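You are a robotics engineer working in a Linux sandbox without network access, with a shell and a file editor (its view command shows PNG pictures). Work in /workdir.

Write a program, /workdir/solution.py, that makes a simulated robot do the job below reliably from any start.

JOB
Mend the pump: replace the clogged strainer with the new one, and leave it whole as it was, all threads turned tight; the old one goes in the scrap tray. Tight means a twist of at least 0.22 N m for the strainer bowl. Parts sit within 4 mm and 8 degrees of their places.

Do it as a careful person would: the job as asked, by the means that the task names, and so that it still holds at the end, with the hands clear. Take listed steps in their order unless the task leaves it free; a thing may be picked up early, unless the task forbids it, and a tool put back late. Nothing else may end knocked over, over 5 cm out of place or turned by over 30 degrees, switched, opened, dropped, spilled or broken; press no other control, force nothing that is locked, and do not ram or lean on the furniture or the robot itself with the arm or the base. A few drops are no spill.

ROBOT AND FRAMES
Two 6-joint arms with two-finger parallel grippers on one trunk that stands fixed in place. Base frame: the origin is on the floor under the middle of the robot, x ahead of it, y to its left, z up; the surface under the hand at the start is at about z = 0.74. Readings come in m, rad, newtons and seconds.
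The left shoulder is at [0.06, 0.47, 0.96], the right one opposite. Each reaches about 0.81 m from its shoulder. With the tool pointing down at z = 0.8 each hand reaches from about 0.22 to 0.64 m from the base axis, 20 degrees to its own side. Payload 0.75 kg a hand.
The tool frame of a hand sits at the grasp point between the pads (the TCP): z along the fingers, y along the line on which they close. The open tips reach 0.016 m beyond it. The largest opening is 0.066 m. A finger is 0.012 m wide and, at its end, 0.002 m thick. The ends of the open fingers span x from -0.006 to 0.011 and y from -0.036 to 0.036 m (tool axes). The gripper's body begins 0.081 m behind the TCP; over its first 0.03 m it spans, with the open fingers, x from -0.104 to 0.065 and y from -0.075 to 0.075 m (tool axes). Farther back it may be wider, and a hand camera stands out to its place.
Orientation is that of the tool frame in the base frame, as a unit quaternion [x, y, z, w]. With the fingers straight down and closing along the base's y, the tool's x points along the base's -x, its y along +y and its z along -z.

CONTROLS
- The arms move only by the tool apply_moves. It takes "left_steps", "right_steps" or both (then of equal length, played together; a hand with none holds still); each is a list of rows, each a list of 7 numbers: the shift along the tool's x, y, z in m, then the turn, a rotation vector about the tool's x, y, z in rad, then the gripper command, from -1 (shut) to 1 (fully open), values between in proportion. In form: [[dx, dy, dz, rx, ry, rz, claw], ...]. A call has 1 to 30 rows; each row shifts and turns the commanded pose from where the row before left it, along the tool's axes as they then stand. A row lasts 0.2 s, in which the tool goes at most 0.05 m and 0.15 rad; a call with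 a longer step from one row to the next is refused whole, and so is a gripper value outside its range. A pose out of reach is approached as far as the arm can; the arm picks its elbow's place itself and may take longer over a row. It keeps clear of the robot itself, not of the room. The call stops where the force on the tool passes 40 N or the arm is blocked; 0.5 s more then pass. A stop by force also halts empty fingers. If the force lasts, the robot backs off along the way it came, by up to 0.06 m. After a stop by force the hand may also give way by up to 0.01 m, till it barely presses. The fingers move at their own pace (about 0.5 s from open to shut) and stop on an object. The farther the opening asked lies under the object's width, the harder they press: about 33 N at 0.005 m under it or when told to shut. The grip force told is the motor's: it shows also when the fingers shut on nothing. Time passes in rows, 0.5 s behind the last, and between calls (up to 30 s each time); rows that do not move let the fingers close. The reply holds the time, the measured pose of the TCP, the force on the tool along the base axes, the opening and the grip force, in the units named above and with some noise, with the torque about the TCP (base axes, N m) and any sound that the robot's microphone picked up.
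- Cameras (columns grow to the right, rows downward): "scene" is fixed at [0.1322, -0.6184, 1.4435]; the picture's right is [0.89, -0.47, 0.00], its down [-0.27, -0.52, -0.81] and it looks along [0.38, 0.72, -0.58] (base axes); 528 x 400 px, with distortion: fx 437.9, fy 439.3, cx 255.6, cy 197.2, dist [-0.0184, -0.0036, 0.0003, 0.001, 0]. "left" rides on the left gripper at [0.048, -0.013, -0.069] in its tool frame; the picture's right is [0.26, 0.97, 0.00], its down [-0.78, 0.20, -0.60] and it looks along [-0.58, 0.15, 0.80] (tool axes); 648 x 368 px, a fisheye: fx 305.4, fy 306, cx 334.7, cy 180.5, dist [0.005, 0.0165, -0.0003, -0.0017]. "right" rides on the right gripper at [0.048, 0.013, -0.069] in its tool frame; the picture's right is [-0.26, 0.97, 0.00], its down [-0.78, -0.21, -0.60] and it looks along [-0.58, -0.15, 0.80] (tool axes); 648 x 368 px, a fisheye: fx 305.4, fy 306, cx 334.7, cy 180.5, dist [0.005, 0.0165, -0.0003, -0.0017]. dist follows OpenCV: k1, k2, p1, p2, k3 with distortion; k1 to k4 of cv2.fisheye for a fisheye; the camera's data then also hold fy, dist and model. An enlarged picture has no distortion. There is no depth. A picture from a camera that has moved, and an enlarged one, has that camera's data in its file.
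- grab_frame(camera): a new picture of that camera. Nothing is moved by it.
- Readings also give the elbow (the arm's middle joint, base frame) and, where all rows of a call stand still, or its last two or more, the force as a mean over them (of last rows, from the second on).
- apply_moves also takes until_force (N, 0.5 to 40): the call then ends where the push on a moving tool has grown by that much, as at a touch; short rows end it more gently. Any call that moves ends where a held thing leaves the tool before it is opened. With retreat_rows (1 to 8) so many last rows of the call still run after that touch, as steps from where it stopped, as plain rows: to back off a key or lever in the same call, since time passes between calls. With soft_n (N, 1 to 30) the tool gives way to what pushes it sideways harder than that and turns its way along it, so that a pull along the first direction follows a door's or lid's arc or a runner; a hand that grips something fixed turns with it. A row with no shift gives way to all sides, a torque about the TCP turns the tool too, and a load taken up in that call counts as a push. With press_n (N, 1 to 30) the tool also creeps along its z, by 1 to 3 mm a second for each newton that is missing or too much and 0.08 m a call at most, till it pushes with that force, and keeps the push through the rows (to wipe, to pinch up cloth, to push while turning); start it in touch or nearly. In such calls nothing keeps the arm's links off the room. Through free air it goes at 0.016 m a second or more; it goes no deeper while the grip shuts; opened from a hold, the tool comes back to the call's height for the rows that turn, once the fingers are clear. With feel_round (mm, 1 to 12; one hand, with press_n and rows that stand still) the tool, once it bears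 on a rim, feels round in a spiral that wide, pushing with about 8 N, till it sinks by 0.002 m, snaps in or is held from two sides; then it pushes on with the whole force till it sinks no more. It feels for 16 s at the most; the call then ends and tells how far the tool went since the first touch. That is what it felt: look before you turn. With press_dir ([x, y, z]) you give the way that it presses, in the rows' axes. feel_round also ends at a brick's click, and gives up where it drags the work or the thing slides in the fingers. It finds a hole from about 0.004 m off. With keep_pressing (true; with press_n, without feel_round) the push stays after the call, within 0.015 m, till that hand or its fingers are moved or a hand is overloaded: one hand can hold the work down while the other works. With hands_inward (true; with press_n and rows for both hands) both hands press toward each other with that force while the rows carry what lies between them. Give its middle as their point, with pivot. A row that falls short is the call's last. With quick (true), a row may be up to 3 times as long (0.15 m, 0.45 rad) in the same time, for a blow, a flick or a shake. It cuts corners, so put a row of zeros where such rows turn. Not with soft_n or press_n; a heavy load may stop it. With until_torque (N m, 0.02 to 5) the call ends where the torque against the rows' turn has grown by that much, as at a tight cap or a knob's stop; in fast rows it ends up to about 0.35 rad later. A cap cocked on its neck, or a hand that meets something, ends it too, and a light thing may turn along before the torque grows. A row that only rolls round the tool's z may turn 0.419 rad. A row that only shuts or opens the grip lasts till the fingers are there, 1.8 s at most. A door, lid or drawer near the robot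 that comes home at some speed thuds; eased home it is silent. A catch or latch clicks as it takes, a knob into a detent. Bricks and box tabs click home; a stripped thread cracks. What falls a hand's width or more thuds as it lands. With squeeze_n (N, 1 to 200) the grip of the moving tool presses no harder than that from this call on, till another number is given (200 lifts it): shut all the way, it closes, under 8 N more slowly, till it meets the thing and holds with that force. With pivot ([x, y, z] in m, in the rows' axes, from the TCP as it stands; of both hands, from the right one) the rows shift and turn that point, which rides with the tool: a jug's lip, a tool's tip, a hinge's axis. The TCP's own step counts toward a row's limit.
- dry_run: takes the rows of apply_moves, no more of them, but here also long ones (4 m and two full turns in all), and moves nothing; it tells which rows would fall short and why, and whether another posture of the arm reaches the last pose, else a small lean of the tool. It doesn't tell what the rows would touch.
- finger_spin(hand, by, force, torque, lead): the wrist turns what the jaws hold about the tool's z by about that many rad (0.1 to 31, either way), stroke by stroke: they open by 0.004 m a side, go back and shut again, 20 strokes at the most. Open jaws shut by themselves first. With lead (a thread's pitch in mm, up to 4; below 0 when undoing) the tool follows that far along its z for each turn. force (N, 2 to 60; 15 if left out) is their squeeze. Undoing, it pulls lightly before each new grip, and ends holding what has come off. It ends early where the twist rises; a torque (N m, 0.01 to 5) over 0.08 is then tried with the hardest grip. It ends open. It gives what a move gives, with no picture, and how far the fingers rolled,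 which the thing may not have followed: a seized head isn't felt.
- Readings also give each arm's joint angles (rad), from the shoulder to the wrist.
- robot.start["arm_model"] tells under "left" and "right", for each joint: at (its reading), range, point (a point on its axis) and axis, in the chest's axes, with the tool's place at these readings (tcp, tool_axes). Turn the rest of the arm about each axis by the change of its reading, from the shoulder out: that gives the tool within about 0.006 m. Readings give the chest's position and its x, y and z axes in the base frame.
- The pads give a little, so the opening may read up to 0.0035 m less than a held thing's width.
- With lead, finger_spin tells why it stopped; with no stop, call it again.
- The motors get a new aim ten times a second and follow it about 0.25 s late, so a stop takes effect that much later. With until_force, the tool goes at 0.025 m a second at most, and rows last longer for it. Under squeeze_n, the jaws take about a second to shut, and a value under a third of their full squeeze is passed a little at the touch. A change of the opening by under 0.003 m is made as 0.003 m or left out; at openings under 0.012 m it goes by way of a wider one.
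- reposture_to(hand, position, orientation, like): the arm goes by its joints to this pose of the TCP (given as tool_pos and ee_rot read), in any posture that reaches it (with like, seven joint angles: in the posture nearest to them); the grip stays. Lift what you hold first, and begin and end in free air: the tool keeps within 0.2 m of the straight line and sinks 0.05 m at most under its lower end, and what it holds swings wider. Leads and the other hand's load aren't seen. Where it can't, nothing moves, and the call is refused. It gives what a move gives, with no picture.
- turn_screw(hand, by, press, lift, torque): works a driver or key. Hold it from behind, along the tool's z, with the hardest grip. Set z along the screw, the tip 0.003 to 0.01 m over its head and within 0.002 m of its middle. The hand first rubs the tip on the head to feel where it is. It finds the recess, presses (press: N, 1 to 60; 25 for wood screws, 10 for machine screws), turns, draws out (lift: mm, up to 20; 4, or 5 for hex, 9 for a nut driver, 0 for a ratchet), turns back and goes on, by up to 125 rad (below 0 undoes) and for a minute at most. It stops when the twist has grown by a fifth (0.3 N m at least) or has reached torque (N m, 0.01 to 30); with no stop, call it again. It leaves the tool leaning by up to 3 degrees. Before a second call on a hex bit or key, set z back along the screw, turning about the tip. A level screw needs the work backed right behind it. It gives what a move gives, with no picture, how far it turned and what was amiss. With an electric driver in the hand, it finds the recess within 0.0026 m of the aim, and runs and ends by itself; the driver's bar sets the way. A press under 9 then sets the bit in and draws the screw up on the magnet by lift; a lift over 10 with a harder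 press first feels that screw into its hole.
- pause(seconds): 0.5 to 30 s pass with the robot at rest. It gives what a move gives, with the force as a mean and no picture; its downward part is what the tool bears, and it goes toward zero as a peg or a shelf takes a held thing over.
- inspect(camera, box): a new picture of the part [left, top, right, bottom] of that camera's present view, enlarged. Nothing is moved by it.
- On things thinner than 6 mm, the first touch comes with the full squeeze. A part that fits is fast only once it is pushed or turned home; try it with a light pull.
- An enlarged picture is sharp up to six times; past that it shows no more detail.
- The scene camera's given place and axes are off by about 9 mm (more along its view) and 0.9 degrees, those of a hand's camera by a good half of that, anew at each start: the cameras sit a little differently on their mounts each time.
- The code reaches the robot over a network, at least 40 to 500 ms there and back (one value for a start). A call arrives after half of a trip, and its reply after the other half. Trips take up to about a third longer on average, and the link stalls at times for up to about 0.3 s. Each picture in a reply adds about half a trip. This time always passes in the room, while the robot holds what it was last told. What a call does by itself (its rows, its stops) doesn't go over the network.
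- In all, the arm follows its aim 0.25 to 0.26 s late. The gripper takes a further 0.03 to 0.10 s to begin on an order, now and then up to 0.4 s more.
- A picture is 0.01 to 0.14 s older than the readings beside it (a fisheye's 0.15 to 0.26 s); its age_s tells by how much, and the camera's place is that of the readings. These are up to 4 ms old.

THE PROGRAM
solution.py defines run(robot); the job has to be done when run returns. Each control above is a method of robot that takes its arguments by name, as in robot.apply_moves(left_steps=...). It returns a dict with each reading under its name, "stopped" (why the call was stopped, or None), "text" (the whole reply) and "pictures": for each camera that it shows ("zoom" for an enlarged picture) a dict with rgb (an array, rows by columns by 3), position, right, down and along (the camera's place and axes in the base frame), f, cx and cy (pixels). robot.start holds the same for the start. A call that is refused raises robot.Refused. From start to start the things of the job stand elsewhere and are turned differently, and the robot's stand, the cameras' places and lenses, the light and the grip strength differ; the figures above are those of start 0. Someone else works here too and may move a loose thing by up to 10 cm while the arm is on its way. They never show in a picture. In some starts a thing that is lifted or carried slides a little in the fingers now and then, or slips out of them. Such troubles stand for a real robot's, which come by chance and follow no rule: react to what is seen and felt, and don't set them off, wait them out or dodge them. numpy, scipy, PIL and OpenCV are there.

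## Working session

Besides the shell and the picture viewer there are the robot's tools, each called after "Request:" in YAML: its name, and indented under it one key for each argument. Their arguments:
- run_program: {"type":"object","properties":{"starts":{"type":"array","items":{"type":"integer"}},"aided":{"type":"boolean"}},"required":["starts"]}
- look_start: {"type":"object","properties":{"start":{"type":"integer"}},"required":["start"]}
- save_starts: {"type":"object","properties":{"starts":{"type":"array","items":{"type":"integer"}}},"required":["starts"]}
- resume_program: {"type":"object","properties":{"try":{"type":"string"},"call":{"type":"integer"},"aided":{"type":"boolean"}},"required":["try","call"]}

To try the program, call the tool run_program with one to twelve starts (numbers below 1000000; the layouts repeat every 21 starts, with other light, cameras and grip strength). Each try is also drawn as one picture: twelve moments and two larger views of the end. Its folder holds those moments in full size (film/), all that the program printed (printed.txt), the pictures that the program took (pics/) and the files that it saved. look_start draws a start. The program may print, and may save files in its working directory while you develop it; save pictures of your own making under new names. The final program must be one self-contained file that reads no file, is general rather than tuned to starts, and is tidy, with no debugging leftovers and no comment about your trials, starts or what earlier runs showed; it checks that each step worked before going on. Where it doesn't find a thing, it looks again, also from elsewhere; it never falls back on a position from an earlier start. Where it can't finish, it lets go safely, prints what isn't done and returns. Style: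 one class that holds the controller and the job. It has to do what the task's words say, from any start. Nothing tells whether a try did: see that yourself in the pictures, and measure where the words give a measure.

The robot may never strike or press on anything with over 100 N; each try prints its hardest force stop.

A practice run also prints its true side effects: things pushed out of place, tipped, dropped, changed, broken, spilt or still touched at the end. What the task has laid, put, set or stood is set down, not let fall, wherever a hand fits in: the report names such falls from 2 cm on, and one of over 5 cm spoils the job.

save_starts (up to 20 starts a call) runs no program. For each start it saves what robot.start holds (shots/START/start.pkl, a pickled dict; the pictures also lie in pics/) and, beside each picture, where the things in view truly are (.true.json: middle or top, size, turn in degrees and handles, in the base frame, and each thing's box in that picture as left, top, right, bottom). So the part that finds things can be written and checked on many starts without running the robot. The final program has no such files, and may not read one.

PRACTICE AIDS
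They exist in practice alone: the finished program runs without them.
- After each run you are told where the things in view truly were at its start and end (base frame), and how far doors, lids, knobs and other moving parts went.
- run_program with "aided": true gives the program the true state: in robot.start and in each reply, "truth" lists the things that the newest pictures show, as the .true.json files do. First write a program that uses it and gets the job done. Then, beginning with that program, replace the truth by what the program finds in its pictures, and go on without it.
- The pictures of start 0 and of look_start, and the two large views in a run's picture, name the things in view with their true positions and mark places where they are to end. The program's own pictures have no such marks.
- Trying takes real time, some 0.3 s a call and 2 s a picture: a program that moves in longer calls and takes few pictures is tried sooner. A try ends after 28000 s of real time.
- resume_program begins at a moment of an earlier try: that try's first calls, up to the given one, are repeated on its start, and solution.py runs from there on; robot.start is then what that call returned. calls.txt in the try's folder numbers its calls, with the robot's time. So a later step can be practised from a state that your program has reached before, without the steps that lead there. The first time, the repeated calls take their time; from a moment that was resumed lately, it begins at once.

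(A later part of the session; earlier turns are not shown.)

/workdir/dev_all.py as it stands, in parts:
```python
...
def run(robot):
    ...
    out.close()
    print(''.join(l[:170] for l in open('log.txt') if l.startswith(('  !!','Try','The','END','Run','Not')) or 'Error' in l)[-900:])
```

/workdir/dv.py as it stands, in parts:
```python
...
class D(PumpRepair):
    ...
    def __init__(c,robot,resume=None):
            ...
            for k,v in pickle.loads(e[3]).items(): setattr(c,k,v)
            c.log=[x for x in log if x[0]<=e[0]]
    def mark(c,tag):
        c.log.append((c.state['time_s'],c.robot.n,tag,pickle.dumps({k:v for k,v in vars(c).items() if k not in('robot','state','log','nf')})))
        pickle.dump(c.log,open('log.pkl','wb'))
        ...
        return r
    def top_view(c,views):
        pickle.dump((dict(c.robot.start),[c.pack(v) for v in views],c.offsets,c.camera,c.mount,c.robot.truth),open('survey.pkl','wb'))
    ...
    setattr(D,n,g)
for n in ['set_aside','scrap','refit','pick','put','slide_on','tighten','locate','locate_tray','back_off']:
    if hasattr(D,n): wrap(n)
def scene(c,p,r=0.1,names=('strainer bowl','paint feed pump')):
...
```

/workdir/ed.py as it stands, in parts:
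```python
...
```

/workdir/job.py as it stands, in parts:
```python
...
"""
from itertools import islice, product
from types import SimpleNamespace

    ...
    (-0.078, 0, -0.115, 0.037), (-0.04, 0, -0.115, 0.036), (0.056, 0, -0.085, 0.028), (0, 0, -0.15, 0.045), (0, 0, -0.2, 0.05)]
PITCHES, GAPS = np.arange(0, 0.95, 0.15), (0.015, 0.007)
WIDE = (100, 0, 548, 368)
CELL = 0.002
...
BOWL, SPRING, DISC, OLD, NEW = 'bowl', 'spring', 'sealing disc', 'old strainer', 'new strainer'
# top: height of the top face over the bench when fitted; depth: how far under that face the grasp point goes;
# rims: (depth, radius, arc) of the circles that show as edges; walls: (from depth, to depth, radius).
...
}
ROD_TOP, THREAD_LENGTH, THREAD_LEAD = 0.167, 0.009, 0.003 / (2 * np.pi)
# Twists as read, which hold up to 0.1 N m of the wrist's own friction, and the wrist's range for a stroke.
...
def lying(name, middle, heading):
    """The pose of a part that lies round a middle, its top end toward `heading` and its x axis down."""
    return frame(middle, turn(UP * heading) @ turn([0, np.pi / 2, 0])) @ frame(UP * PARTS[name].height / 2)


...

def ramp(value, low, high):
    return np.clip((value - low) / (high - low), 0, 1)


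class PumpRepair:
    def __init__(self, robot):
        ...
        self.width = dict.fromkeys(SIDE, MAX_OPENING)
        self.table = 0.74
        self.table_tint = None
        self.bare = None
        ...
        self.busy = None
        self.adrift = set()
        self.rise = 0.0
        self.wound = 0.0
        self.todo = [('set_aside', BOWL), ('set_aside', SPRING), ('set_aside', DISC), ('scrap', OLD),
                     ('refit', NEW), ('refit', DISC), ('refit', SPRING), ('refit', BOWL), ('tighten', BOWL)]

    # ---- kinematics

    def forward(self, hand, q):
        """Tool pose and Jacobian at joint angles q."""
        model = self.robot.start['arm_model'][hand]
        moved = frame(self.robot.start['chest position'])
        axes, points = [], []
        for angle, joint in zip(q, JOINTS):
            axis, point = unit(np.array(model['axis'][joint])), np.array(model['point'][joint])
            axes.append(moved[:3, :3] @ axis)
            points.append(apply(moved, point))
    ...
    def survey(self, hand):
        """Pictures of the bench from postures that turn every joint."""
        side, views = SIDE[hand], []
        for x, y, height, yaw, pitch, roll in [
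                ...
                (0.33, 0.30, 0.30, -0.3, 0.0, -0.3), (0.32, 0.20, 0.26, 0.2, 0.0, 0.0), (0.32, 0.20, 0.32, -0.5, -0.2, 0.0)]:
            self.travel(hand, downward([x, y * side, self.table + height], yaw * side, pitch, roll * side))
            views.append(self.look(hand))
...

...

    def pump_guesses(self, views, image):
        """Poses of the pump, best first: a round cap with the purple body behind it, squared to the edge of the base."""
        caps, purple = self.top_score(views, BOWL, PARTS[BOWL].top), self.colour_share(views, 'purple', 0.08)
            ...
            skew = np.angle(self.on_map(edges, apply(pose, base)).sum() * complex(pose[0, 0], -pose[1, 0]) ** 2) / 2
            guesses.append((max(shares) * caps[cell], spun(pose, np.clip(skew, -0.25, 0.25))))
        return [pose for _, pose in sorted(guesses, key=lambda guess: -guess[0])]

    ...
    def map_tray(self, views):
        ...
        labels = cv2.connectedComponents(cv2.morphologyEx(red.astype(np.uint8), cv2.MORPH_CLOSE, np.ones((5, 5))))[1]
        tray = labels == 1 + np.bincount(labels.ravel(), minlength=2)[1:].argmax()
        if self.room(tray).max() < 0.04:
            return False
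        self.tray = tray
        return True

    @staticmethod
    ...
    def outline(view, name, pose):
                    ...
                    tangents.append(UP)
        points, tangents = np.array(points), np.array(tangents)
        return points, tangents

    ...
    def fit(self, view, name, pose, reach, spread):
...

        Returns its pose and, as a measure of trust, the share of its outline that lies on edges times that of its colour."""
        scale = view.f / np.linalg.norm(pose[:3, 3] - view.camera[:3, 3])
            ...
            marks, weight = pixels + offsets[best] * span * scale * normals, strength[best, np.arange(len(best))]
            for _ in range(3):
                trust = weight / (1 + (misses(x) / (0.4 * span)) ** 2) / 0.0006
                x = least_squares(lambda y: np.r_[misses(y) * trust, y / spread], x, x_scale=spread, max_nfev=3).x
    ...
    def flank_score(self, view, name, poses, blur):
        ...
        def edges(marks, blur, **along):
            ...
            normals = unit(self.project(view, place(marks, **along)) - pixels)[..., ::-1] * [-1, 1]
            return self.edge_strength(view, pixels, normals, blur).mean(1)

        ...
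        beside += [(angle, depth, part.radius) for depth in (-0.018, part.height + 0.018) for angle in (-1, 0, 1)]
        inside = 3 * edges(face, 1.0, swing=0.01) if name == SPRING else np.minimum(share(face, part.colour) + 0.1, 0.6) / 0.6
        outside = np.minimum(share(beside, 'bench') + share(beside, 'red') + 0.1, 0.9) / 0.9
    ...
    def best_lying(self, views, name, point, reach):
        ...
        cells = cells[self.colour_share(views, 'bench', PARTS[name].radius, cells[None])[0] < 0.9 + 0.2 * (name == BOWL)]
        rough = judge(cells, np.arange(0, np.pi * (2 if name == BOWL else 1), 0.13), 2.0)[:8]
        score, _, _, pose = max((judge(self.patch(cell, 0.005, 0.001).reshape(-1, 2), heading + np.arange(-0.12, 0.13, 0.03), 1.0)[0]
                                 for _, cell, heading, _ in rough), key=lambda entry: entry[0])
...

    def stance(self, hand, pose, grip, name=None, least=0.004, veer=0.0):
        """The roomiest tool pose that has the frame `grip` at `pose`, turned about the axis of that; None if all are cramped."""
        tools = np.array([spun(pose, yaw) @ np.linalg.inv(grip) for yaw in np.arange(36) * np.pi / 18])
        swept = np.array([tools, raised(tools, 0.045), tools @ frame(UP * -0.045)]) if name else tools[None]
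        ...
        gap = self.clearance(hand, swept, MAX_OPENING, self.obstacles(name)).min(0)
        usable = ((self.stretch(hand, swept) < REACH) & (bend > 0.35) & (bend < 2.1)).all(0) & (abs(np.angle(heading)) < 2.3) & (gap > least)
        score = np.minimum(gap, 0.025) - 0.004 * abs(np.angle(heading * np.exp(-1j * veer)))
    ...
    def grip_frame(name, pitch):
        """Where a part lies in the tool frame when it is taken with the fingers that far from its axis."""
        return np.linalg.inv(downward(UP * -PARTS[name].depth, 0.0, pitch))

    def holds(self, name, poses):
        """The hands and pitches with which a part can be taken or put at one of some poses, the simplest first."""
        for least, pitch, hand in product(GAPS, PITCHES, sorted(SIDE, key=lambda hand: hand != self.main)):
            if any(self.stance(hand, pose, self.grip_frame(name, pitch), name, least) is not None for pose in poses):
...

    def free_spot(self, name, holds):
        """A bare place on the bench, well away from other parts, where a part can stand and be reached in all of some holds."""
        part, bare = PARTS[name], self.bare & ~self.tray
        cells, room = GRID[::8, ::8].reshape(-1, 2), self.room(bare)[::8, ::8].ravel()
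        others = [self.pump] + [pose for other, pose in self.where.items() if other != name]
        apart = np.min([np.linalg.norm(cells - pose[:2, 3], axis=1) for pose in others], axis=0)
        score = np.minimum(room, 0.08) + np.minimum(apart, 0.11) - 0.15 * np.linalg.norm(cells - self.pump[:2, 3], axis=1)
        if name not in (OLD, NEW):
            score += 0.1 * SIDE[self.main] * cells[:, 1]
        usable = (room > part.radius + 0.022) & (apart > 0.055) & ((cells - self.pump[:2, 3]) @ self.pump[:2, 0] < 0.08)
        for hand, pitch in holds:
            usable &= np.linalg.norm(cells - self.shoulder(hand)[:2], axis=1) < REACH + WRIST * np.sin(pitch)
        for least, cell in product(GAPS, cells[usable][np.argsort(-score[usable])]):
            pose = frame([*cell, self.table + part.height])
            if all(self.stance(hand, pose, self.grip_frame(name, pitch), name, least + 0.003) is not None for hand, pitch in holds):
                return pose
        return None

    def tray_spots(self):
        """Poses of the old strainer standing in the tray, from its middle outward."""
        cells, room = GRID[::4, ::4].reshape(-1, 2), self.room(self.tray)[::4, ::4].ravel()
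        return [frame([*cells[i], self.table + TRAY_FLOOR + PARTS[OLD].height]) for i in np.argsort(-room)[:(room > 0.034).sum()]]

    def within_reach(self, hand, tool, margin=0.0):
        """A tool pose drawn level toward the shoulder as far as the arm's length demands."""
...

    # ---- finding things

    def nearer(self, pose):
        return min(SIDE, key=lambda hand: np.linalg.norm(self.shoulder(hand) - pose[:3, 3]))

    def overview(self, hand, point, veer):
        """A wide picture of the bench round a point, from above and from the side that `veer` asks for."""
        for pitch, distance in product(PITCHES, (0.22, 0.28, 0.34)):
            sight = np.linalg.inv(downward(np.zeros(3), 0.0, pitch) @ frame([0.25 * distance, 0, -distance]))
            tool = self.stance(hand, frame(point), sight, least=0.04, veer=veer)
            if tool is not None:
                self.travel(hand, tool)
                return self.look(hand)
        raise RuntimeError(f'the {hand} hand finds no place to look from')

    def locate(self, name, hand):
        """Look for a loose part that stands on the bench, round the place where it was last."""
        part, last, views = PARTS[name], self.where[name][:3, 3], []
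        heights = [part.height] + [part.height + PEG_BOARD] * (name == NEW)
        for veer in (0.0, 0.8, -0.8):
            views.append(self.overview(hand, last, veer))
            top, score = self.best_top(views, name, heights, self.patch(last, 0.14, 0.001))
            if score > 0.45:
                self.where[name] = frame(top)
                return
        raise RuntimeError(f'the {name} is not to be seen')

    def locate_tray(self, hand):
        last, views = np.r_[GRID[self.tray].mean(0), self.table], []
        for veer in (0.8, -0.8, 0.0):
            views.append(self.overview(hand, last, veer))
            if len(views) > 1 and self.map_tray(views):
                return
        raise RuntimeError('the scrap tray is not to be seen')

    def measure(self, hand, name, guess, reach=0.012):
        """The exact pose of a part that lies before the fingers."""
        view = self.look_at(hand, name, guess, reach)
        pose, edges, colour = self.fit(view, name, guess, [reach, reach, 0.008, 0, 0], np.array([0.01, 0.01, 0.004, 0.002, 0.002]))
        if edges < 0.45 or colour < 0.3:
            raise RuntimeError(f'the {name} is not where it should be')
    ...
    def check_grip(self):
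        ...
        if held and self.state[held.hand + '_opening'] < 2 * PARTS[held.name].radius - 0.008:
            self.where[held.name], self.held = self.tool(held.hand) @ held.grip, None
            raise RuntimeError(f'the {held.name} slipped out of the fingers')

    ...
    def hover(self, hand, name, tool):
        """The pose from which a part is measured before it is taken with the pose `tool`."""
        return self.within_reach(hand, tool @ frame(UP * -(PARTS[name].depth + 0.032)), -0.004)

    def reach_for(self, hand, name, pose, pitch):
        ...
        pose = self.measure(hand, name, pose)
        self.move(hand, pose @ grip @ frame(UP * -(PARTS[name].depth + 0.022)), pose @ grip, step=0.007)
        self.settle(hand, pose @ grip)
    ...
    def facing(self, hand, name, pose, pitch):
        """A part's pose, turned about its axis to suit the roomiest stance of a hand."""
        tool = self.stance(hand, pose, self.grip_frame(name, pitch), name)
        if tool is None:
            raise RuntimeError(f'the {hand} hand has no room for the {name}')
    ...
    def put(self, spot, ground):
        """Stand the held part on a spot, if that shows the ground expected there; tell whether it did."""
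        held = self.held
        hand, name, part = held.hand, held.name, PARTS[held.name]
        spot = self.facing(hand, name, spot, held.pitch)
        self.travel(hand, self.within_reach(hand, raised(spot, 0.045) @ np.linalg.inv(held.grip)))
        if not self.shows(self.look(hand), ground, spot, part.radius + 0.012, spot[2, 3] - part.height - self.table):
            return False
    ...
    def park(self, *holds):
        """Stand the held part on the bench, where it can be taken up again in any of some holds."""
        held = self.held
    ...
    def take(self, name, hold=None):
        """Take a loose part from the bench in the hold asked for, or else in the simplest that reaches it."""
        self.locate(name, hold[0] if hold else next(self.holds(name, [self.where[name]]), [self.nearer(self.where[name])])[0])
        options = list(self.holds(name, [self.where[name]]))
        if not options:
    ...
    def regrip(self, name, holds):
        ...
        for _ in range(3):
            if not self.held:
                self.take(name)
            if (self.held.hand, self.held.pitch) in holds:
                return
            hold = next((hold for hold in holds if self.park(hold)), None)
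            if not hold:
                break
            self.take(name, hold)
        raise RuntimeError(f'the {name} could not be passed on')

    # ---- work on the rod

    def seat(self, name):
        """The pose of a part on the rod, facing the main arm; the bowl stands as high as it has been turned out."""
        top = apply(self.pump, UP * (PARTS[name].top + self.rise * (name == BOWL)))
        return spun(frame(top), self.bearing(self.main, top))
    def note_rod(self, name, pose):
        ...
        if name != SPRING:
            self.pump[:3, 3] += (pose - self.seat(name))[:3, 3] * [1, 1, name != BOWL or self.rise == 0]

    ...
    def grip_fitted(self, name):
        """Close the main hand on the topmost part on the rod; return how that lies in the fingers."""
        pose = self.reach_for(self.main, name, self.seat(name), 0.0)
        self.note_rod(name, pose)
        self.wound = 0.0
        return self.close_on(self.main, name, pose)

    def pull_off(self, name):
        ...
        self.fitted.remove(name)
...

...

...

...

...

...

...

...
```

```bash
cd /workdir && cp -r src src_bak1 && python3 - <<'E'
from ed import *
L='src/41_lying.py'
# ---- head
sub(H,"from itertools import islice, product\n","from contextlib import suppress\nfrom itertools import islice, product\n")
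sub(H,"PITCHES, GAPS = np.arange(0, 0.95, 0.15), (0.015, 0.007)\n",
"""# Angles between the fingers and a part's axis: for one that stands, to stand a lying one up, and to take it from straight above.
PITCHES, SLANT, ACROSS = np.arange(0, 0.95, 0.15), -0.75, -np.pi / 2
GAPS, VEERS, RETRIES = (0.015, 0.007), (0.0, 0.8, -0.8), 6
""")
cut(H,"# top: height of the top face","ROD_TOP,","""# top: height of the top face over the bench when fitted; depth: how far under that face the fingers cross the part's axis,
# and pad: how far beyond the grasp point they do; rims: (depth, radius, arc) of the circles that show as edges from the top,
# and bands: (depth, radius) of those that show from the side; walls: (from depth, to depth, radius).
STRAINER = dict(radius=0.015, hole=0.0076, height=0.07, top=0.139, depth=0.015, pad=0.005, squeeze=20,
                rims=[(0, 0.015, 'all'), (0, 0.0076, 'all'), (0.07, 0.015, 'near')],
                bands=[(0, 0.015), (0.07, 0.015)], walls=[(0.005, 0.07, 0.0148)])
PARTS = {
    BOWL: SimpleNamespace(radius=0.0255, hole=0, height=0.129, top=0.184, depth=0.012, pad=0.0, squeeze=200, colour='grey',
                          rims=[(0.001, 0.0257, 'far'), (0.0225, 0.026, 'near'), (0.107, 0.0224, 'near'), (0.129, 0.0257, 'near')],
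                          bands=[(0, 0.025), (0.0225, 0.026), (0.11, 0.0257), (0.129, 0.0257)],
                          walls=[(0.002, 0.022, 0.026), (0.113, 0.129, 0.0257)]),
    SPRING: SimpleNamespace(radius=0.0118, hole=0.0094, height=0.024, top=0.175, depth=0.011, pad=0.008, squeeze=20, colour='white',
                            rims=[(0.0015, 0.0116, 'far'), (0.0015, 0.0093, 'all'), (0.022, 0.0116, 'near')],
                            bands=[(0.001, 0.0114), (0.023, 0.0114)], walls=[(0.003, 0.022, 0.0116)]),
    DISC: SimpleNamespace(radius=0.0175, hole=0.0076, height=0.012, top=0.151, depth=0.004, pad=0.011, squeeze=20, colour='red',
                          rims=[(0, 0.0175, 'all'), (0, 0.0076, 'all'), (0.012, 0.0175, 'near')],
                          bands=[(0, 0.0175), (0.012, 0.0175)], walls=[(0, 0.012, 0.0175)]),
    OLD: SimpleNamespace(colour='teal', **STRAINER),
    NEW: SimpleNamespace(colour='white', **STRAINER),
}
""")
sub(H,'''its x axis down."""
    return frame(middle, turn(UP * heading) @ turn([0, np.pi / 2, 0])) @''','''its x axis up."""
    return frame(middle, turn(UP * (heading + np.pi)) @ turn([0, -np.pi / 2, 0])) @''')
sub(H,"def ramp(value",'''def alike(name, pose):
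    """The poses in which a part looks the same: turned about its axis if it stands, end for end if it lies."""
    if stands(pose):
        return [spun(pose, yaw) for yaw in np.arange(36) * np.pi / 18]
    return [pose] if name == BOWL else [pose, pose @ frame(UP * -PARTS[name].height, turn([np.pi, 0, 0]))]


def ramp(value''')
cut(H,"        self.table = 0.74\n","    # ---- kinematics","""        self.adrift = set()
        self.busy = self.main = None
        self.views = []
        self.table = 0.74
        self.table_tint = self.bare = self.pump = self.tray = None
        self.fitted = [OLD, DISC, SPRING, BOWL]
        self.rise = dict.fromkeys(PARTS, 0.0)
        self.where = {}
        self.held = self.astray = None
        self.wound = 0.0
        self.setbacks = 0
        self.todo = [('calibrate_arm', 'left'), ('calibrate_arm', 'right'), ('find_things', 'bench'),
                     ('set_aside', BOWL), ('set_aside', SPRING), ('set_aside', DISC), ('scrap', OLD),
                     ('refit', NEW), ('refit', DISC), ('refit', SPRING), ('refit', BOWL), ('tighten', BOWL), ('check_scrap', OLD)]

""")
# ---- survey
sub(P,'''turn every joint."""
        side, views = SIDE[hand], []''','''turn every joint; other ones after a setback."""
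        side, extra, views = SIDE[hand], 0.012 * self.setbacks, []''')
sub(P,"self.travel(hand, downward([x, y * side, self.table + height], yaw * side, pitch, roll * side))",
"self.travel(hand, self.within_reach(hand, downward([x + extra, y * side, self.table + height + extra], yaw * side, pitch, roll * side)))")
# ---- map
sub(MAP,'''    def pump_guesses(self, views, image):
        """Poses of the pump, best first: a round cap with the purple body behind it, squared to the edge of the base."""''',
'''    def best_pump(self, views, image):
        """The likeliest pose of the pump and its score: a round cap with the purple body behind it, squared to the edge of the base."""''')
sub(MAP,"""            guesses.append((max(shares) * caps[cell], spun(pose, np.clip(skew, -0.25, 0.25))))
        return [pose for _, pose in sorted(guesses, key=lambda guess: -guess[0])]""",
"""            guesses.append((spun(pose, np.clip(skew, -0.25, 0.25)), max(shares) * caps[cell]))
        return max(guesses, key=lambda guess: guess[1])""")
sub(MAP,"""        tray = labels == 1 + np.bincount(labels.ravel(), minlength=2)[1:].argmax()
        if self.room(tray).max() < 0.04:
            return False
        self.tray = tray
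        return True
""","""        tray = (labels == 1 + np.bincount(labels.ravel(), minlength=2)[1:].argmax()).astype(np.uint8)
        if tray.sum() * CELL ** 2 < 0.005:
            return False
        self.tray = cv2.fillConvexPoly(tray, cv2.convexHull(cv2.findNonZero(tray)), 1) > 0
        return True
""")
# ---- lying
sub(L,"            return self.edge_strength(view, pixels, normals, blur).mean(1)","            return self.edge_strength(view, pixels, normals, blur * view.f / np.linalg.norm(eye[len(eye) // 2])).mean(1)")
sub(L,"inside = 3 * edges(face, 1.0, swing=0.01) if name == SPRING else np.minimum(share(face, part.colour) + 0.1, 0.6) / 0.6",
"inside = np.minimum(3 * edges(face, 0.0004, swing=0.01) if name == SPRING else (share(face, part.colour) + 0.1) / 0.6, 1)")
sub(L,"0.13), 2.0)[:8]","0.13), 0.002)[:8]")
sub(L,"0.03), 1.0)[0]","0.03), 0.001)[0]")
sub(L,"        rough = judge(cells,","        if not len(cells):\n            return None, 0.0\n        rough = judge(cells,")
# ---- plan
sub(PLAN,'''least=0.004, veer=0.0):
        """The roomiest tool pose that has the frame `grip` at `pose`, turned about the axis of that; None if all are cramped."""
        tools = np.array([spun(pose, yaw) @ np.linalg.inv(grip) for yaw in np.arange(36) * np.pi / 18])''',
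'''least=0.004, veer=0.0, reach=REACH):
        """The roomiest tool pose that has the frame `grip` at `pose` or at one like it; None if all are cramped."""
        tools = np.array(alike(name, pose)) @ np.linalg.inv(grip)''')
sub(PLAN,"(self.stretch(hand, swept) < REACH)","(self.stretch(hand, swept) < reach)")
sub(PLAN,"return np.linalg.inv(downward(UP * -PARTS[name].depth, 0.0, pitch))","return frame(UP * PARTS[name].pad) @ np.linalg.inv(downward(UP * -PARTS[name].depth, 0.0, pitch))")
sub(PLAN,"        for least, pitch, hand in product(GAPS, PITCHES, sorted(SIDE, key=lambda hand: hand != self.main)):",
"""        gaps, pitches = (GAPS, PITCHES) if stands(poses[0]) else (GAPS[1:], (SLANT, ACROSS))
        for least, pitch, hand in product(gaps, pitches, sorted(SIDE, key=lambda hand: hand != self.main)):""")
cut(PLAN,"    def free_spot(","    def tray_spots",'''    def free_spot(self, name, holds):
        """A bare place on the bench, well away from other parts, where a part can be reached in all of some holds.

        The part stands there, unless the first hold is across it."""
        part, lies = PARTS[name], holds[0][1] == ACROSS
        cells, room = GRID[::8, ::8].reshape(-1, 2), self.room(self.bare & ~self.tray)[::8, ::8].ravel()
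        others = [self.pump] + [pose for other, pose in self.where.items() if other != name]
        apart = np.min([np.linalg.norm(cells - pose[:2, 3], axis=1) for pose in others], axis=0)
        score = np.minimum(room, 0.08) + np.minimum(apart, 0.11) - 0.15 * np.linalg.norm(cells - self.pump[:2, 3], axis=1)
        if name not in (OLD, NEW):
            score += 0.1 * SIDE[self.main] * cells[:, 1]
        size = max(part.radius, lies * part.height / 2)
        usable = (room > size + 0.022) & (apart > size + 0.04) & ((cells - self.pump[:2, 3]) @ self.pump[:2, 0] < 0.08)
        for hand, pitch in holds:
            usable &= np.linalg.norm(cells - self.shoulder(hand)[:2], axis=1) < REACH + WRIST * abs(np.sin(pitch))
        for least, cell in product(GAPS[int(holds[0][1] < 0):], cells[usable][np.argsort(-score[usable])]):
            laid = [lying(name, [*cell, self.table + part.radius], heading) for heading in np.arange(12 * lies) * np.pi / 6]
            for pose in laid or [frame([*cell, self.table + part.height])]:
                if all(self.stance(hand, pose, self.grip_frame(name, pitch), name, least + 0.003, reach=REACH - 0.012) is not None
                       for hand, pitch in holds):
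                    return pose
        return None

''')
sub(PLAN,"np.argsort(-room)[:(room > 0.034).sum()]]","np.argsort(-room)[:max((room > 0.034).sum(), 1)]]")
open(FIND,'w').write('''    # ---- finding things

    def nearer(self, point):
        return min(SIDE, key=lambda hand: np.linalg.norm(self.shoulder(hand) - point))

    def veer(self):
        """The turn of the hand from its plainest stance, so that after a setback it sees things from another side."""
        return VEERS[self.setbacks % len(VEERS)] / 2

    def circle(self, hand, point):
        """Bring a hand's camera over a point from one side after another, and yield at each."""
        for veer in VEERS:
            for pitch, distance in product(PITCHES, (0.22, 0.28, 0.34)):
                sight = np.linalg.inv(downward(np.zeros(3), 0.0, pitch) @ frame([0.25 * distance, 0, -distance]))
                tool = self.stance(hand, frame(point), sight, least=0.04, veer=veer + self.veer())
                if tool is not None:
                    self.travel(hand, tool)
                    yield
                    break

    def search(self, point, hand=None):
        """Yield a place and ever more wide pictures of it, first for a point and then for the bench round that."""
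        for shift in np.array([(0, 0, 0), (-0.13, 0, 0), (0, 0.2, 0), (0, -0.2, 0), (0.15, 0, 0)]):
            looker, views = hand if hand and not shift.any() else self.nearer(point + shift), []
            for _ in self.circle(looker, point + shift):
                views.append(self.look(looker))
                yield point + shift, views

    def found_standing(self, name, point, views):
        part = PARTS[name]
        heights = [part.height] + [part.height + PEG_BOARD] * (name == NEW)
        top, score = self.best_top(views, name, heights, self.patch(point, 0.14, 0.001))
        if score > 0.56:
            self.where[name] = frame(top)
        return score > 0.56

    def found_on_rod(self, name, views):
        """Whether pictures show a part on the rod: home on it, though the pump may have been moved, or stuck higher up."""
        part, foot = PARTS[name], self.pump[:3, 3]
        home = self.best_top(views, name, [part.top], self.patch(foot, 0.12, 0.001))
        stuck = self.best_top(views, name, part.top + np.arange(0.008, self.headroom(name), 0.004), self.patch(foot, 0.006, 0.001))
        top, score = home if home[1] > stuck[1] - 0.03 else stuck
        if score < 0.56:
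            return False
        if np.linalg.norm(top[:2] - foot[:2]) > 0.009:
            self.pump[:2, 3] = top[:2]
        if abs(top[2] - self.seat(name)[2, 3]) > 0.007:
            self.rise[name] = max(top[2] - foot[2] - part.top, 0)
        del self.where[name]
        self.fitted.append(name)
        return True

    def found_lying(self, name, point, views):
        """Whether wide pictures show a part on its side, and enlarged ones bear that out."""
        hand = views[0].hand
        pose, score = self.best_lying(views, name, point, 0.15)
        if score < 0.3:
            return False
        close = [self.look_at(hand, name, pose, 0.03) for _ in self.circle(hand, middle_of(name, pose))]
        pose, score = self.best_lying(close, name, middle_of(name, pose), 0.015)
        if score > 0.5:
            self.where[name] = pose
        return score > 0.5

    def locate(self, name, hand=None):
        """Look for a loose part round the place where it was last: it may stand, lie or have dropped onto the rod."""
        last = np.r_[middle_of(name, self.where[name])[:2], self.table + PARTS[name].height]
        at_rod = name == self.astray and np.linalg.norm(last[:2] - self.pump[:2, 3]) < 0.04
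        for point, views in self.search(last, self.main if at_rod else hand):
            if name == self.astray and len(views) < 2:
                continue
            if (at_rod and self.found_on_rod(name, views) or self.found_standing(name, point, views)
                    or len(views) == len(VEERS) and self.found_lying(name, point, views)):
                return
        raise RuntimeError(f'the {name} is not to be seen')

    def locate_tray(self):
        for _, views in self.search(np.r_[GRID[self.tray].mean(0), self.table]):
            if len(views) > 1 and self.map_tray(views):
                return
        raise RuntimeError('the scrap tray is not to be seen')

    def measure(self, hand, name, guess):
        """The exact pose of a part that lies before the fingers."""
        view = self.look_at(hand, name, guess, 0.012)
        if stands(guess):
            pose, edges, colour = self.fit(view, name, guess, [0.012, 0.012, 0.008, 0, 0], [0.01, 0.01, 0.004, 0.002, 0.002])
        else:
            pose, edges, colour = self.fit(view, name, guess, [0.004, 0.008, 0.008, 0.15, 0], [0.004, 0.01, 0.01, 0.1, 0.005])
        if edges + 0.3 * colour < 0.62 or edges < 0.4:
            self.astray = name
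            raise RuntimeError(f'the {name} is not where it should be')
        return pose

    def measure_grip(self):
        """Measure how the held part lies in the fingers, since it may have slid; return its pose, or None if it is not made out."""
        held = self.held
        view = self.look_at(held.hand, held.name, self.tool(held.hand) @ held.grip, 0.014)
        guess = view.tool @ frame(held.grip[:3, 3] * [1, 0, 1], held.grip[:3, :3])
        fits = []
        for slide, tilt in [(0, 0), (0.013, 0), (0.007, 0.2), (0.007, -0.2)]:
            start = raised(guess, -slide) @ frame(np.zeros(3), turn([0, tilt, 0]))
            fits.append(self.fit(view, held.name, start, [0.005, 0.002, 0.008, 0, 0.09], [0.004, 0.002, 0.005, 0.01, 0.05]))
            if fits[-1][1] > 0.8:
                break
        pose, edges, _ = max(fits, key=lambda fit: fit[1] + 0.1 * (fit is fits[0]))
        if edges < 0.35:
            return None
        held.grip = np.linalg.inv(view.tool) @ pose
        return pose

    def shows(self, view, colour, point, radius):
        """Whether all that a picture shows of a round patch of the bench has the given colour."""
        grid = self.patch(point, radius, CELL)
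        image, valid = self.flatten(view, 0, grid)
        valid &= np.linalg.norm(grid - point[:2], axis=-1) < radius
        return (self.tint(image, colour)[valid] < 0.3).sum() <= 0.1 * valid.sum()

''')
sub(FIT,"Returns its pose and, as a measure of trust, the share of its outline that lies on edges times that of its colour.","Returns its pose, the share of its outline that lies on edges, and the share of its own colour on its top.")
sub(FIT,"        points, tangents = np.array(points), np.array(tangents)\n        return points, tangents","        return np.array(points), np.array(tangents)")
# ---- hands
sub(F,"            self.where[held.name], self.held = self.tool(held.hand) @ held.grip, None\n",
"""            self.where[held.name] = frame([*middle_of(held.name, self.tool(held.hand) @ held.grip)[:2], self.table + PARTS[held.name].height])
            self.astray, self.held = held.name, None
""")
sub(F,"        return self.within_reach(hand, tool @ frame(UP * -(PARTS[name].depth + 0.032)), -0.004)","        return self.within_reach(hand, tool @ frame(UP * (PARTS[name].pad - PARTS[name].depth - 0.032)), -0.004)")
sub(F,"pose @ grip @ frame(UP * -(PARTS[name].depth + 0.022))","pose @ grip @ frame(UP * (PARTS[name].pad - PARTS[name].depth - 0.022))")
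sub(F,"tool = self.stance(hand, pose, self.grip_frame(name, pitch), name)\n","tool = self.stance(hand, pose, self.grip_frame(name, pitch), name, veer=self.veer())\n")
sub(F,'''"""A part's pose, turned about its axis to suit the roomiest stance of a hand."""''','''"""Of the poses in which a part looks the same, the one that suits the roomiest stance of a hand."""''')
sub(F,'''"""Stand the held part on a spot, if''','''"""Set the held part down on a spot, if''')
sub(F,"        spot = self.facing(hand, name, spot, held.pitch)\n","        spot = raised(self.facing(hand, name, spot, held.pitch), (self.pump[2, 3] - self.table) * (hand == self.main))\n")
sub(F,"ground, spot, part.radius + 0.012, spot[2, 3] - part.height - self.table)","ground, middle_of(name, spot), PARTS[name].radius + 0.012)")
sub(F,"hand, name, part = held.hand, held.name, PARTS[held.name]","hand, name = held.hand, held.name")
sub(F,'''"""Stand the held part on the bench, where it can be taken up again in any of some holds."""''','''"""Set the held part down on the bench, where it can be taken up again in all of some holds."""''')
sub(F,"        self.locate(name, hold[0] if hold else next(self.holds(name, [self.where[name]]), [self.nearer(self.where[name])])[0])\n",
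"        self.locate(name, (hold or next(self.holds(name, [self.where[name]]), [None]))[0])\n")
cut(F,"        for _ in range(3):\n            if not self.held:","    # ---- work on the rod",'''        if not self.held:
            self.take(name)
        for _ in range(5):
            if (self.held.hand, self.held.pitch) in holds:
                return
            steps = [(hand, SLANT) for hand in sorted(SIDE, key=lambda hand: hand != self.held.hand)] if self.held.pitch == ACROSS else holds
            hold = next((hold for hold in steps if self.park(hold)), None)
            if not hold and (self.held.pitch == 0 or not self.park()):
                break
            self.take(name, hold)
        raise RuntimeError(f'the {name} could not be passed on')

''')
sub(F,'''facing the main arm; the bowl stands as high as it has been turned out."""
        top = apply(self.pump, UP * (PARTS[name].top + self.rise * (name == BOWL)))''','''facing the main arm, as high as it has been turned out or is stuck."""
        top = apply(self.pump, UP * (PARTS[name].top + self.rise[name]))''')
sub(F,"* [1, 1, name != BOWL or self.rise == 0]","* [1, 1, self.rise[name] == 0]")
sub(F,"""        pose = self.reach_for(self.main, name, self.seat(name), 0.0)
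        self.note_rod(name, pose)
        self.wound = 0.0
""","""        self.wound = self.veer()
        pose = self.reach_for(self.main, name, spun(self.seat(name), self.wound), 0.0)
        self.note_rod(name, pose)
""")
sub(F,"""        self.fitted.remove(name)
        self.lift_off""","""        self.fitted.remove(name)
        self.rise[name] = THREAD_LENGTH * (name == BOWL)
        self.lift_off""")
s=open(F).read();i=s.index("    def on_cap");s=s[:i]+s[i:].replace("self.rise","self.rise[BOWL]");open(F,'w').write(s)
sub(F,"                    self.rise[BOWL] = THREAD_LENGTH\n","")
cut(F,"    def slide_on(",None,'''    def slide_on(self, name):
        """Lower the held part onto the rod; after setbacks, a little beside the first aim."""
        aside = 0.0015 * (self.setbacks > 1) * np.exp(2.4j * self.setbacks)
        hand, seat, headroom = self.main, frame([aside.real, aside.imag, 0]) @ self.seat(name), self.headroom(name)
        self.travel(hand, self.leaning(raised(seat, headroom + 0.01)))
        if self.measure_grip() is None:
            raise RuntimeError(f'the {name} cannot be made out in the fingers')
        self.move(hand, self.leaning(raised(seat, headroom - 0.005)), step=0.005)
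        self.settle(hand, self.leaning(raised(seat, headroom - 0.005)))
        for height in np.linspace(headroom - 0.005, -0.002, int(headroom / 0.011) + 2)[1:]:
            if self.lower(hand, self.leaning(raised(seat, height))) > 0.006:
                break
        self.measure_grip()
        miss = (self.tool(hand) @ self.held.grip - seat)[:3, 3]
        if np.hypot(*miss[:2]) > 0.004 or miss[2] > 0.005:
            self.lift_off(raised(seat, miss[2]))
            raise RuntimeError(f'the {name} did not go home on the rod')

    def check_seat(self, name):
        """Let go of a part on the rod and see from above how far it stands over its seat."""
        hand, seat = self.main, spun(self.seat(name), self.wound)
        self.let_go(hand)
        self.move(hand, self.hover(hand, name, self.tool(hand)), step=0.007)
        miss = (self.measure(hand, name, seat) - seat)[:3, 3]
        if np.hypot(*miss[:2]) > 0.005:
            raise RuntimeError(f'the {name} does not sit right')
        return miss[2]

''')
open(J,'w').write('''    # ---- the job

    def calibrate_arm(self, hand):
        if not self.views:
            for either in SIDE:
                self.anchor(either)
            self.go_home('right')
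        views = self.survey(hand)
        self.calibrate(hand, views)
        self.views += views

    def find_things(self, place):
        """Find the pump, the bare bench, the tray and the new strainer; after a setback, with pictures from elsewhere."""
        if self.setbacks:
            for hand, side in SIDE.items():
                for yaw in np.arange(-1.2, 0.7, 0.45) + 0.15 * self.setbacks:
                    tool = downward([0.42, side * (0.36 - 0.08 * (self.setbacks % 3)), self.table + 0.36], side * yaw, 0.15)
                    self.travel(hand, self.within_reach(hand, tool))
                    self.views.append(self.look(hand))
        image = self.top_view(self.views)
        pump, score = self.best_pump(self.views, image)
        if score < 0.2:
            raise RuntimeError(f'the pump is not to be seen on the {place}')
        self.pump, self.main = pump, self.nearer(pump[:3, 3])
        self.map_bare(image)
        top, score = self.best_top(self.views, NEW, [PARTS[NEW].height, PARTS[NEW].height + PEG_BOARD])
        if score < 0.4 or not self.map_tray(self.views):
            raise RuntimeError(f'the new strainer or the scrap tray is not to be seen on the {place}')
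        self.where[NEW], self.views = frame(top), []

    def set_aside(self, name):
        if name in self.fitted:
            self.pull_off(name)
        if self.held and not self.park():
            raise RuntimeError(f'there is no room for the {name} on the bench')

    def in_tray(self, name):
        return name in self.where and self.on_map(self.room(self.tray), middle_of(name, self.where[name])) > 0.008

    def scrap(self, name):
        if name in self.fitted:
            self.pull_off(name)
        if self.in_tray(name):
            return
        spots = self.tray_spots()
        self.regrip(name, list(islice(self.holds(name, spots), 4)))
        hand, grip = self.held.hand, self.grip_frame(name, self.held.pitch)
        spot = next(spot for least in GAPS for spot in spots if self.stance(hand, spot, grip, name, least) is not None)
        if not self.put(spot, 'red'):
            self.park()
            self.locate_tray()
            raise RuntimeError('the scrap tray has been moved')

    def refit(self, name):
        if name in self.fitted:
            self.pull_off(name)
        self.regrip(name, [(self.main, 0.0)])
        self.rise[name], self.wound = THREAD_LENGTH * (name == BOWL), 0.0
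        self.slide_on(name)
        self.fitted.append(name)
        if name == BOWL:
            for _ in range(3):
                self.turn_bowl(-STROKE / 8, -0.002)
        if abs(self.check_seat(name)) > 0.005:
            raise RuntimeError(f'the {name} does not sit right')

    def tighten(self, name):
        if name not in self.fitted:
            self.refit(name)
        self.grip_fitted(name)
        twist = self.screw_down()
        height = self.rise[name] + self.check_seat(name)
        if height > 0.004:
            self.rise[name] = min(height, THREAD_LENGTH)
            self.pull_off(name)
            raise RuntimeError(f'the {name} has not run down its thread')
        if twist < ENOUGH:
            raise RuntimeError(f'the {name} is not tight')
        print(f'The {name} is tight with {twist:.2f} N m and stands {height * 1000:.1f} mm over its seat.')

    def check_scrap(self, name):
        """See that the scrapped part is still in the tray, and put it back if not."""
        if not self.held:
            self.locate_tray()
            self.locate(name)
        self.scrap(name)

    def back_off(self):
        """Bring the working hand into free air."""
        hand = self.busy
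        if self.held and self.held.name not in self.fitted:
            pose = self.tool(hand) @ self.held.grip
            if np.linalg.norm(pose[:2, 3] - self.pump[:2, 3]) < 0.02:
                self.lift_off(pose)
            else:
                self.move(hand, self.within_reach(hand, raised(self.tool(hand), 0.03)))
        elif hand:
            self.let_go(hand)
            if self.tool(hand)[2, 3] < self.table + 0.22:
                self.move(hand, self.within_reach(hand, self.tool(hand) @ frame(UP * -0.04)), step=0.01)

    def recover(self):
        """After a setback: back off, give up a grip that keeps failing, and find a part that has gone astray."""
        self.back_off()
        if self.held and self.setbacks % 3 == 0:
            self.park()
        name = self.astray
        if name:
            if name in self.fitted:
                self.fitted.remove(name)
                self.where[name] = self.seat(name)
            self.locate(name)
            self.astray = None

    def leave(self):
        """Set down what is still held and take the hands clear, as far as each can be done."""
        if self.todo:
            with suppress(Exception):
                self.back_off()
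            with suppress(Exception):
                if self.held:
                    self.park()
        with suppress(Exception):
            if self.busy:
                self.go_home(self.busy)

    def run(self):
        while self.todo and self.setbacks <= RETRIES:
            step, subject = self.todo[0]
            try:
                if self.setbacks:
                    self.recover()
                getattr(self, step)(subject)
                self.todo, self.setbacks = self.todo[1:], 0
            except Exception as trouble:
                self.setbacks += 1
                print(f'Setback: {trouble}.')
        self.leave()
        left = ', '.join(f'{step.replace("_", " ")} ({subject})' for step, subject in self.todo)
        print(f'Not done: {left}.' if left else 'The pump is mended and the old strainer is in the scrap tray.')


def run(robot):
    PumpRepair(robot).run()
''')
# dev wrapper
sub('dv.py',"not in('robot','state','log','nf')","not in('robot','state','log','nf','views')")
sub('dv.py',"            c.log=[x for x in log","            if not isinstance(c.rise,dict): c.rise={n:c.rise*(n==BOWL) for n in PARTS}\n            c.log=[x for x in log")
sub('dv.py',"['set_aside','scrap','refit','pick','put','slide_on','tighten','locate','locate_tray','back_off']:\n    if hasattr(D,n): wrap(n)",
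"""['set_aside','scrap','refit','pick','put','slide_on','tighten','locate','locate_tray','recover','check_scrap']:
    if hasattr(D,n): wrap(n)
def guard(n):
    f=getattr(D,n)
    def g(c,*a):
        try: return f(c,*a)
        except RuntimeError: raise
        except Exception: print('BUG');traceback.print_exc(file=sys.stdout);raise
    setattr(D,n,g)
for n in ['calibrate_arm','find_things','set_aside','scrap','refit','tighten','recover','check_scrap','go_home']: guard(n)""")
sub('dv.py',"    def top_view(c,views):","""    def best_lying(c,views,name,point,reach):
        r=PumpRepair.best_lying(c,views,name,point,reach);t=c.robot.truth.get(TRUE[name])
        if r[0] is not None: print(f'    lying {name} {r[1]:.2f} {middle_of(name,r[0])*1e3} head {np.degrees(np.arctan2(r[0][1,2],r[0][0,2])):.0f}',t and (t['centre'],t['yaw'],t['tilt']))
        pickle.dump(([c.pack(v) for v in views],name,point,reach,r,dict(c.robot.truth),{k:v for k,v in vars(c).items() if k not in('robot','state','log','views')}),open(f'lie{c.robot.n}.pkl','wb'))
        return r
    def best_pump(c,views,image):
        r=PumpRepair.best_pump(c,views,image);print(f'    pump {r[0][:3,3]*1e3} {np.degrees(np.arctan2(r[0][1,0],r[0][0,0])):.0f} {r[1]:.2f}');return r
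    def top_view(c,views):""")
sub('dev_all.py',"('  !!','Try','The','END','Run','Not')","('  !!','Setb','The bowl','END','Run','Not','BUG')")
E
python3 build.py && python3 -c "import job" && wc -l job.py && cat > t22.py <<'E'
from t17 import *
for d in sorted(glob.glob('runs/0[23][278]_start*')):
  if not glob.glob(d+'/survey.pkl'): continue
  c,vs,truth=loadsurvey(d);im=c.top_view(vs);p,s=c.best_pump(vs,im);c.map_tray(vs)
  print(d[5:],round(s,2),(c.tray.sum()*CELL**2).round(4),c.room(c.tray).max().round(3),np.round(cv2.minAreaRect(GRID[c.tray].astype(np.float32))[1],3))
E
timeout 500 python3 t22.py
```

```text
1218 job.pyTraceback (most recent call last):
  File "<stdin>", line 42, in <module>
  File "/workdir/ed.py", line 4, in cut
    s=open(f).read(); i=s.index(a); j=s.index(b,i) if b else len(s); open(f,'w').write(s[:i]+new+s[j:])
                                      ~~~~~~~^^^^^
ValueError: substring not found
Traceback (most recent call last):
  File "/workdir/t22.py", line 4, in <module>
    c,vs,truth=loadsurvey(d);im=c.top_view(vs);p,s=c.best_pump(vs,im);c.map_tray(vs)
                                                   ^^^^^^^^^^^
AttributeError: 'PumpRepair' object has no attribute 'best_pump'. Did you mean: 'best_top'?
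```

```bash
ls -t /tmp/bash_jobs.$UID/ | head -3; for d in $(ls -t /tmp/bash_jobs.$UID/ | head -3); do ls -la /tmp/bash_jobs.$UID/$d; done; grep -rl "found_on_rod" /tmp 2>/dev/null | head; tail -20 /workdir/src/00_head.py | head -3; head -3 /workdir/src/10_motion.py
```

```text
b98122e5b965
total 20
drwx------ 2 agent agent 4096 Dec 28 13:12 .
drwx------ 3 agent agent 4096 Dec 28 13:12 ..
-rw-r--r-- 1 agent agent    5 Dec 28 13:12 pid
-rw-r--r-- 1 agent agent    0 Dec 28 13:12 stderr
-rw-r--r-- 1 agent agent   13 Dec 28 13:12 stdout
-rw-r--r-- 1 agent agent  312 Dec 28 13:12 waiter
        self.command = {hand: self.tool(hand) for hand in SIDE}
        self.mount = {hand: np.linalg.inv(self.tool(hand)) @ self.given(robot.start['pictures'][hand]) for hand in SIDE}
        self.camera = dict(self.mount)
    # ---- kinematics

    def forward(self, hand, q):
```

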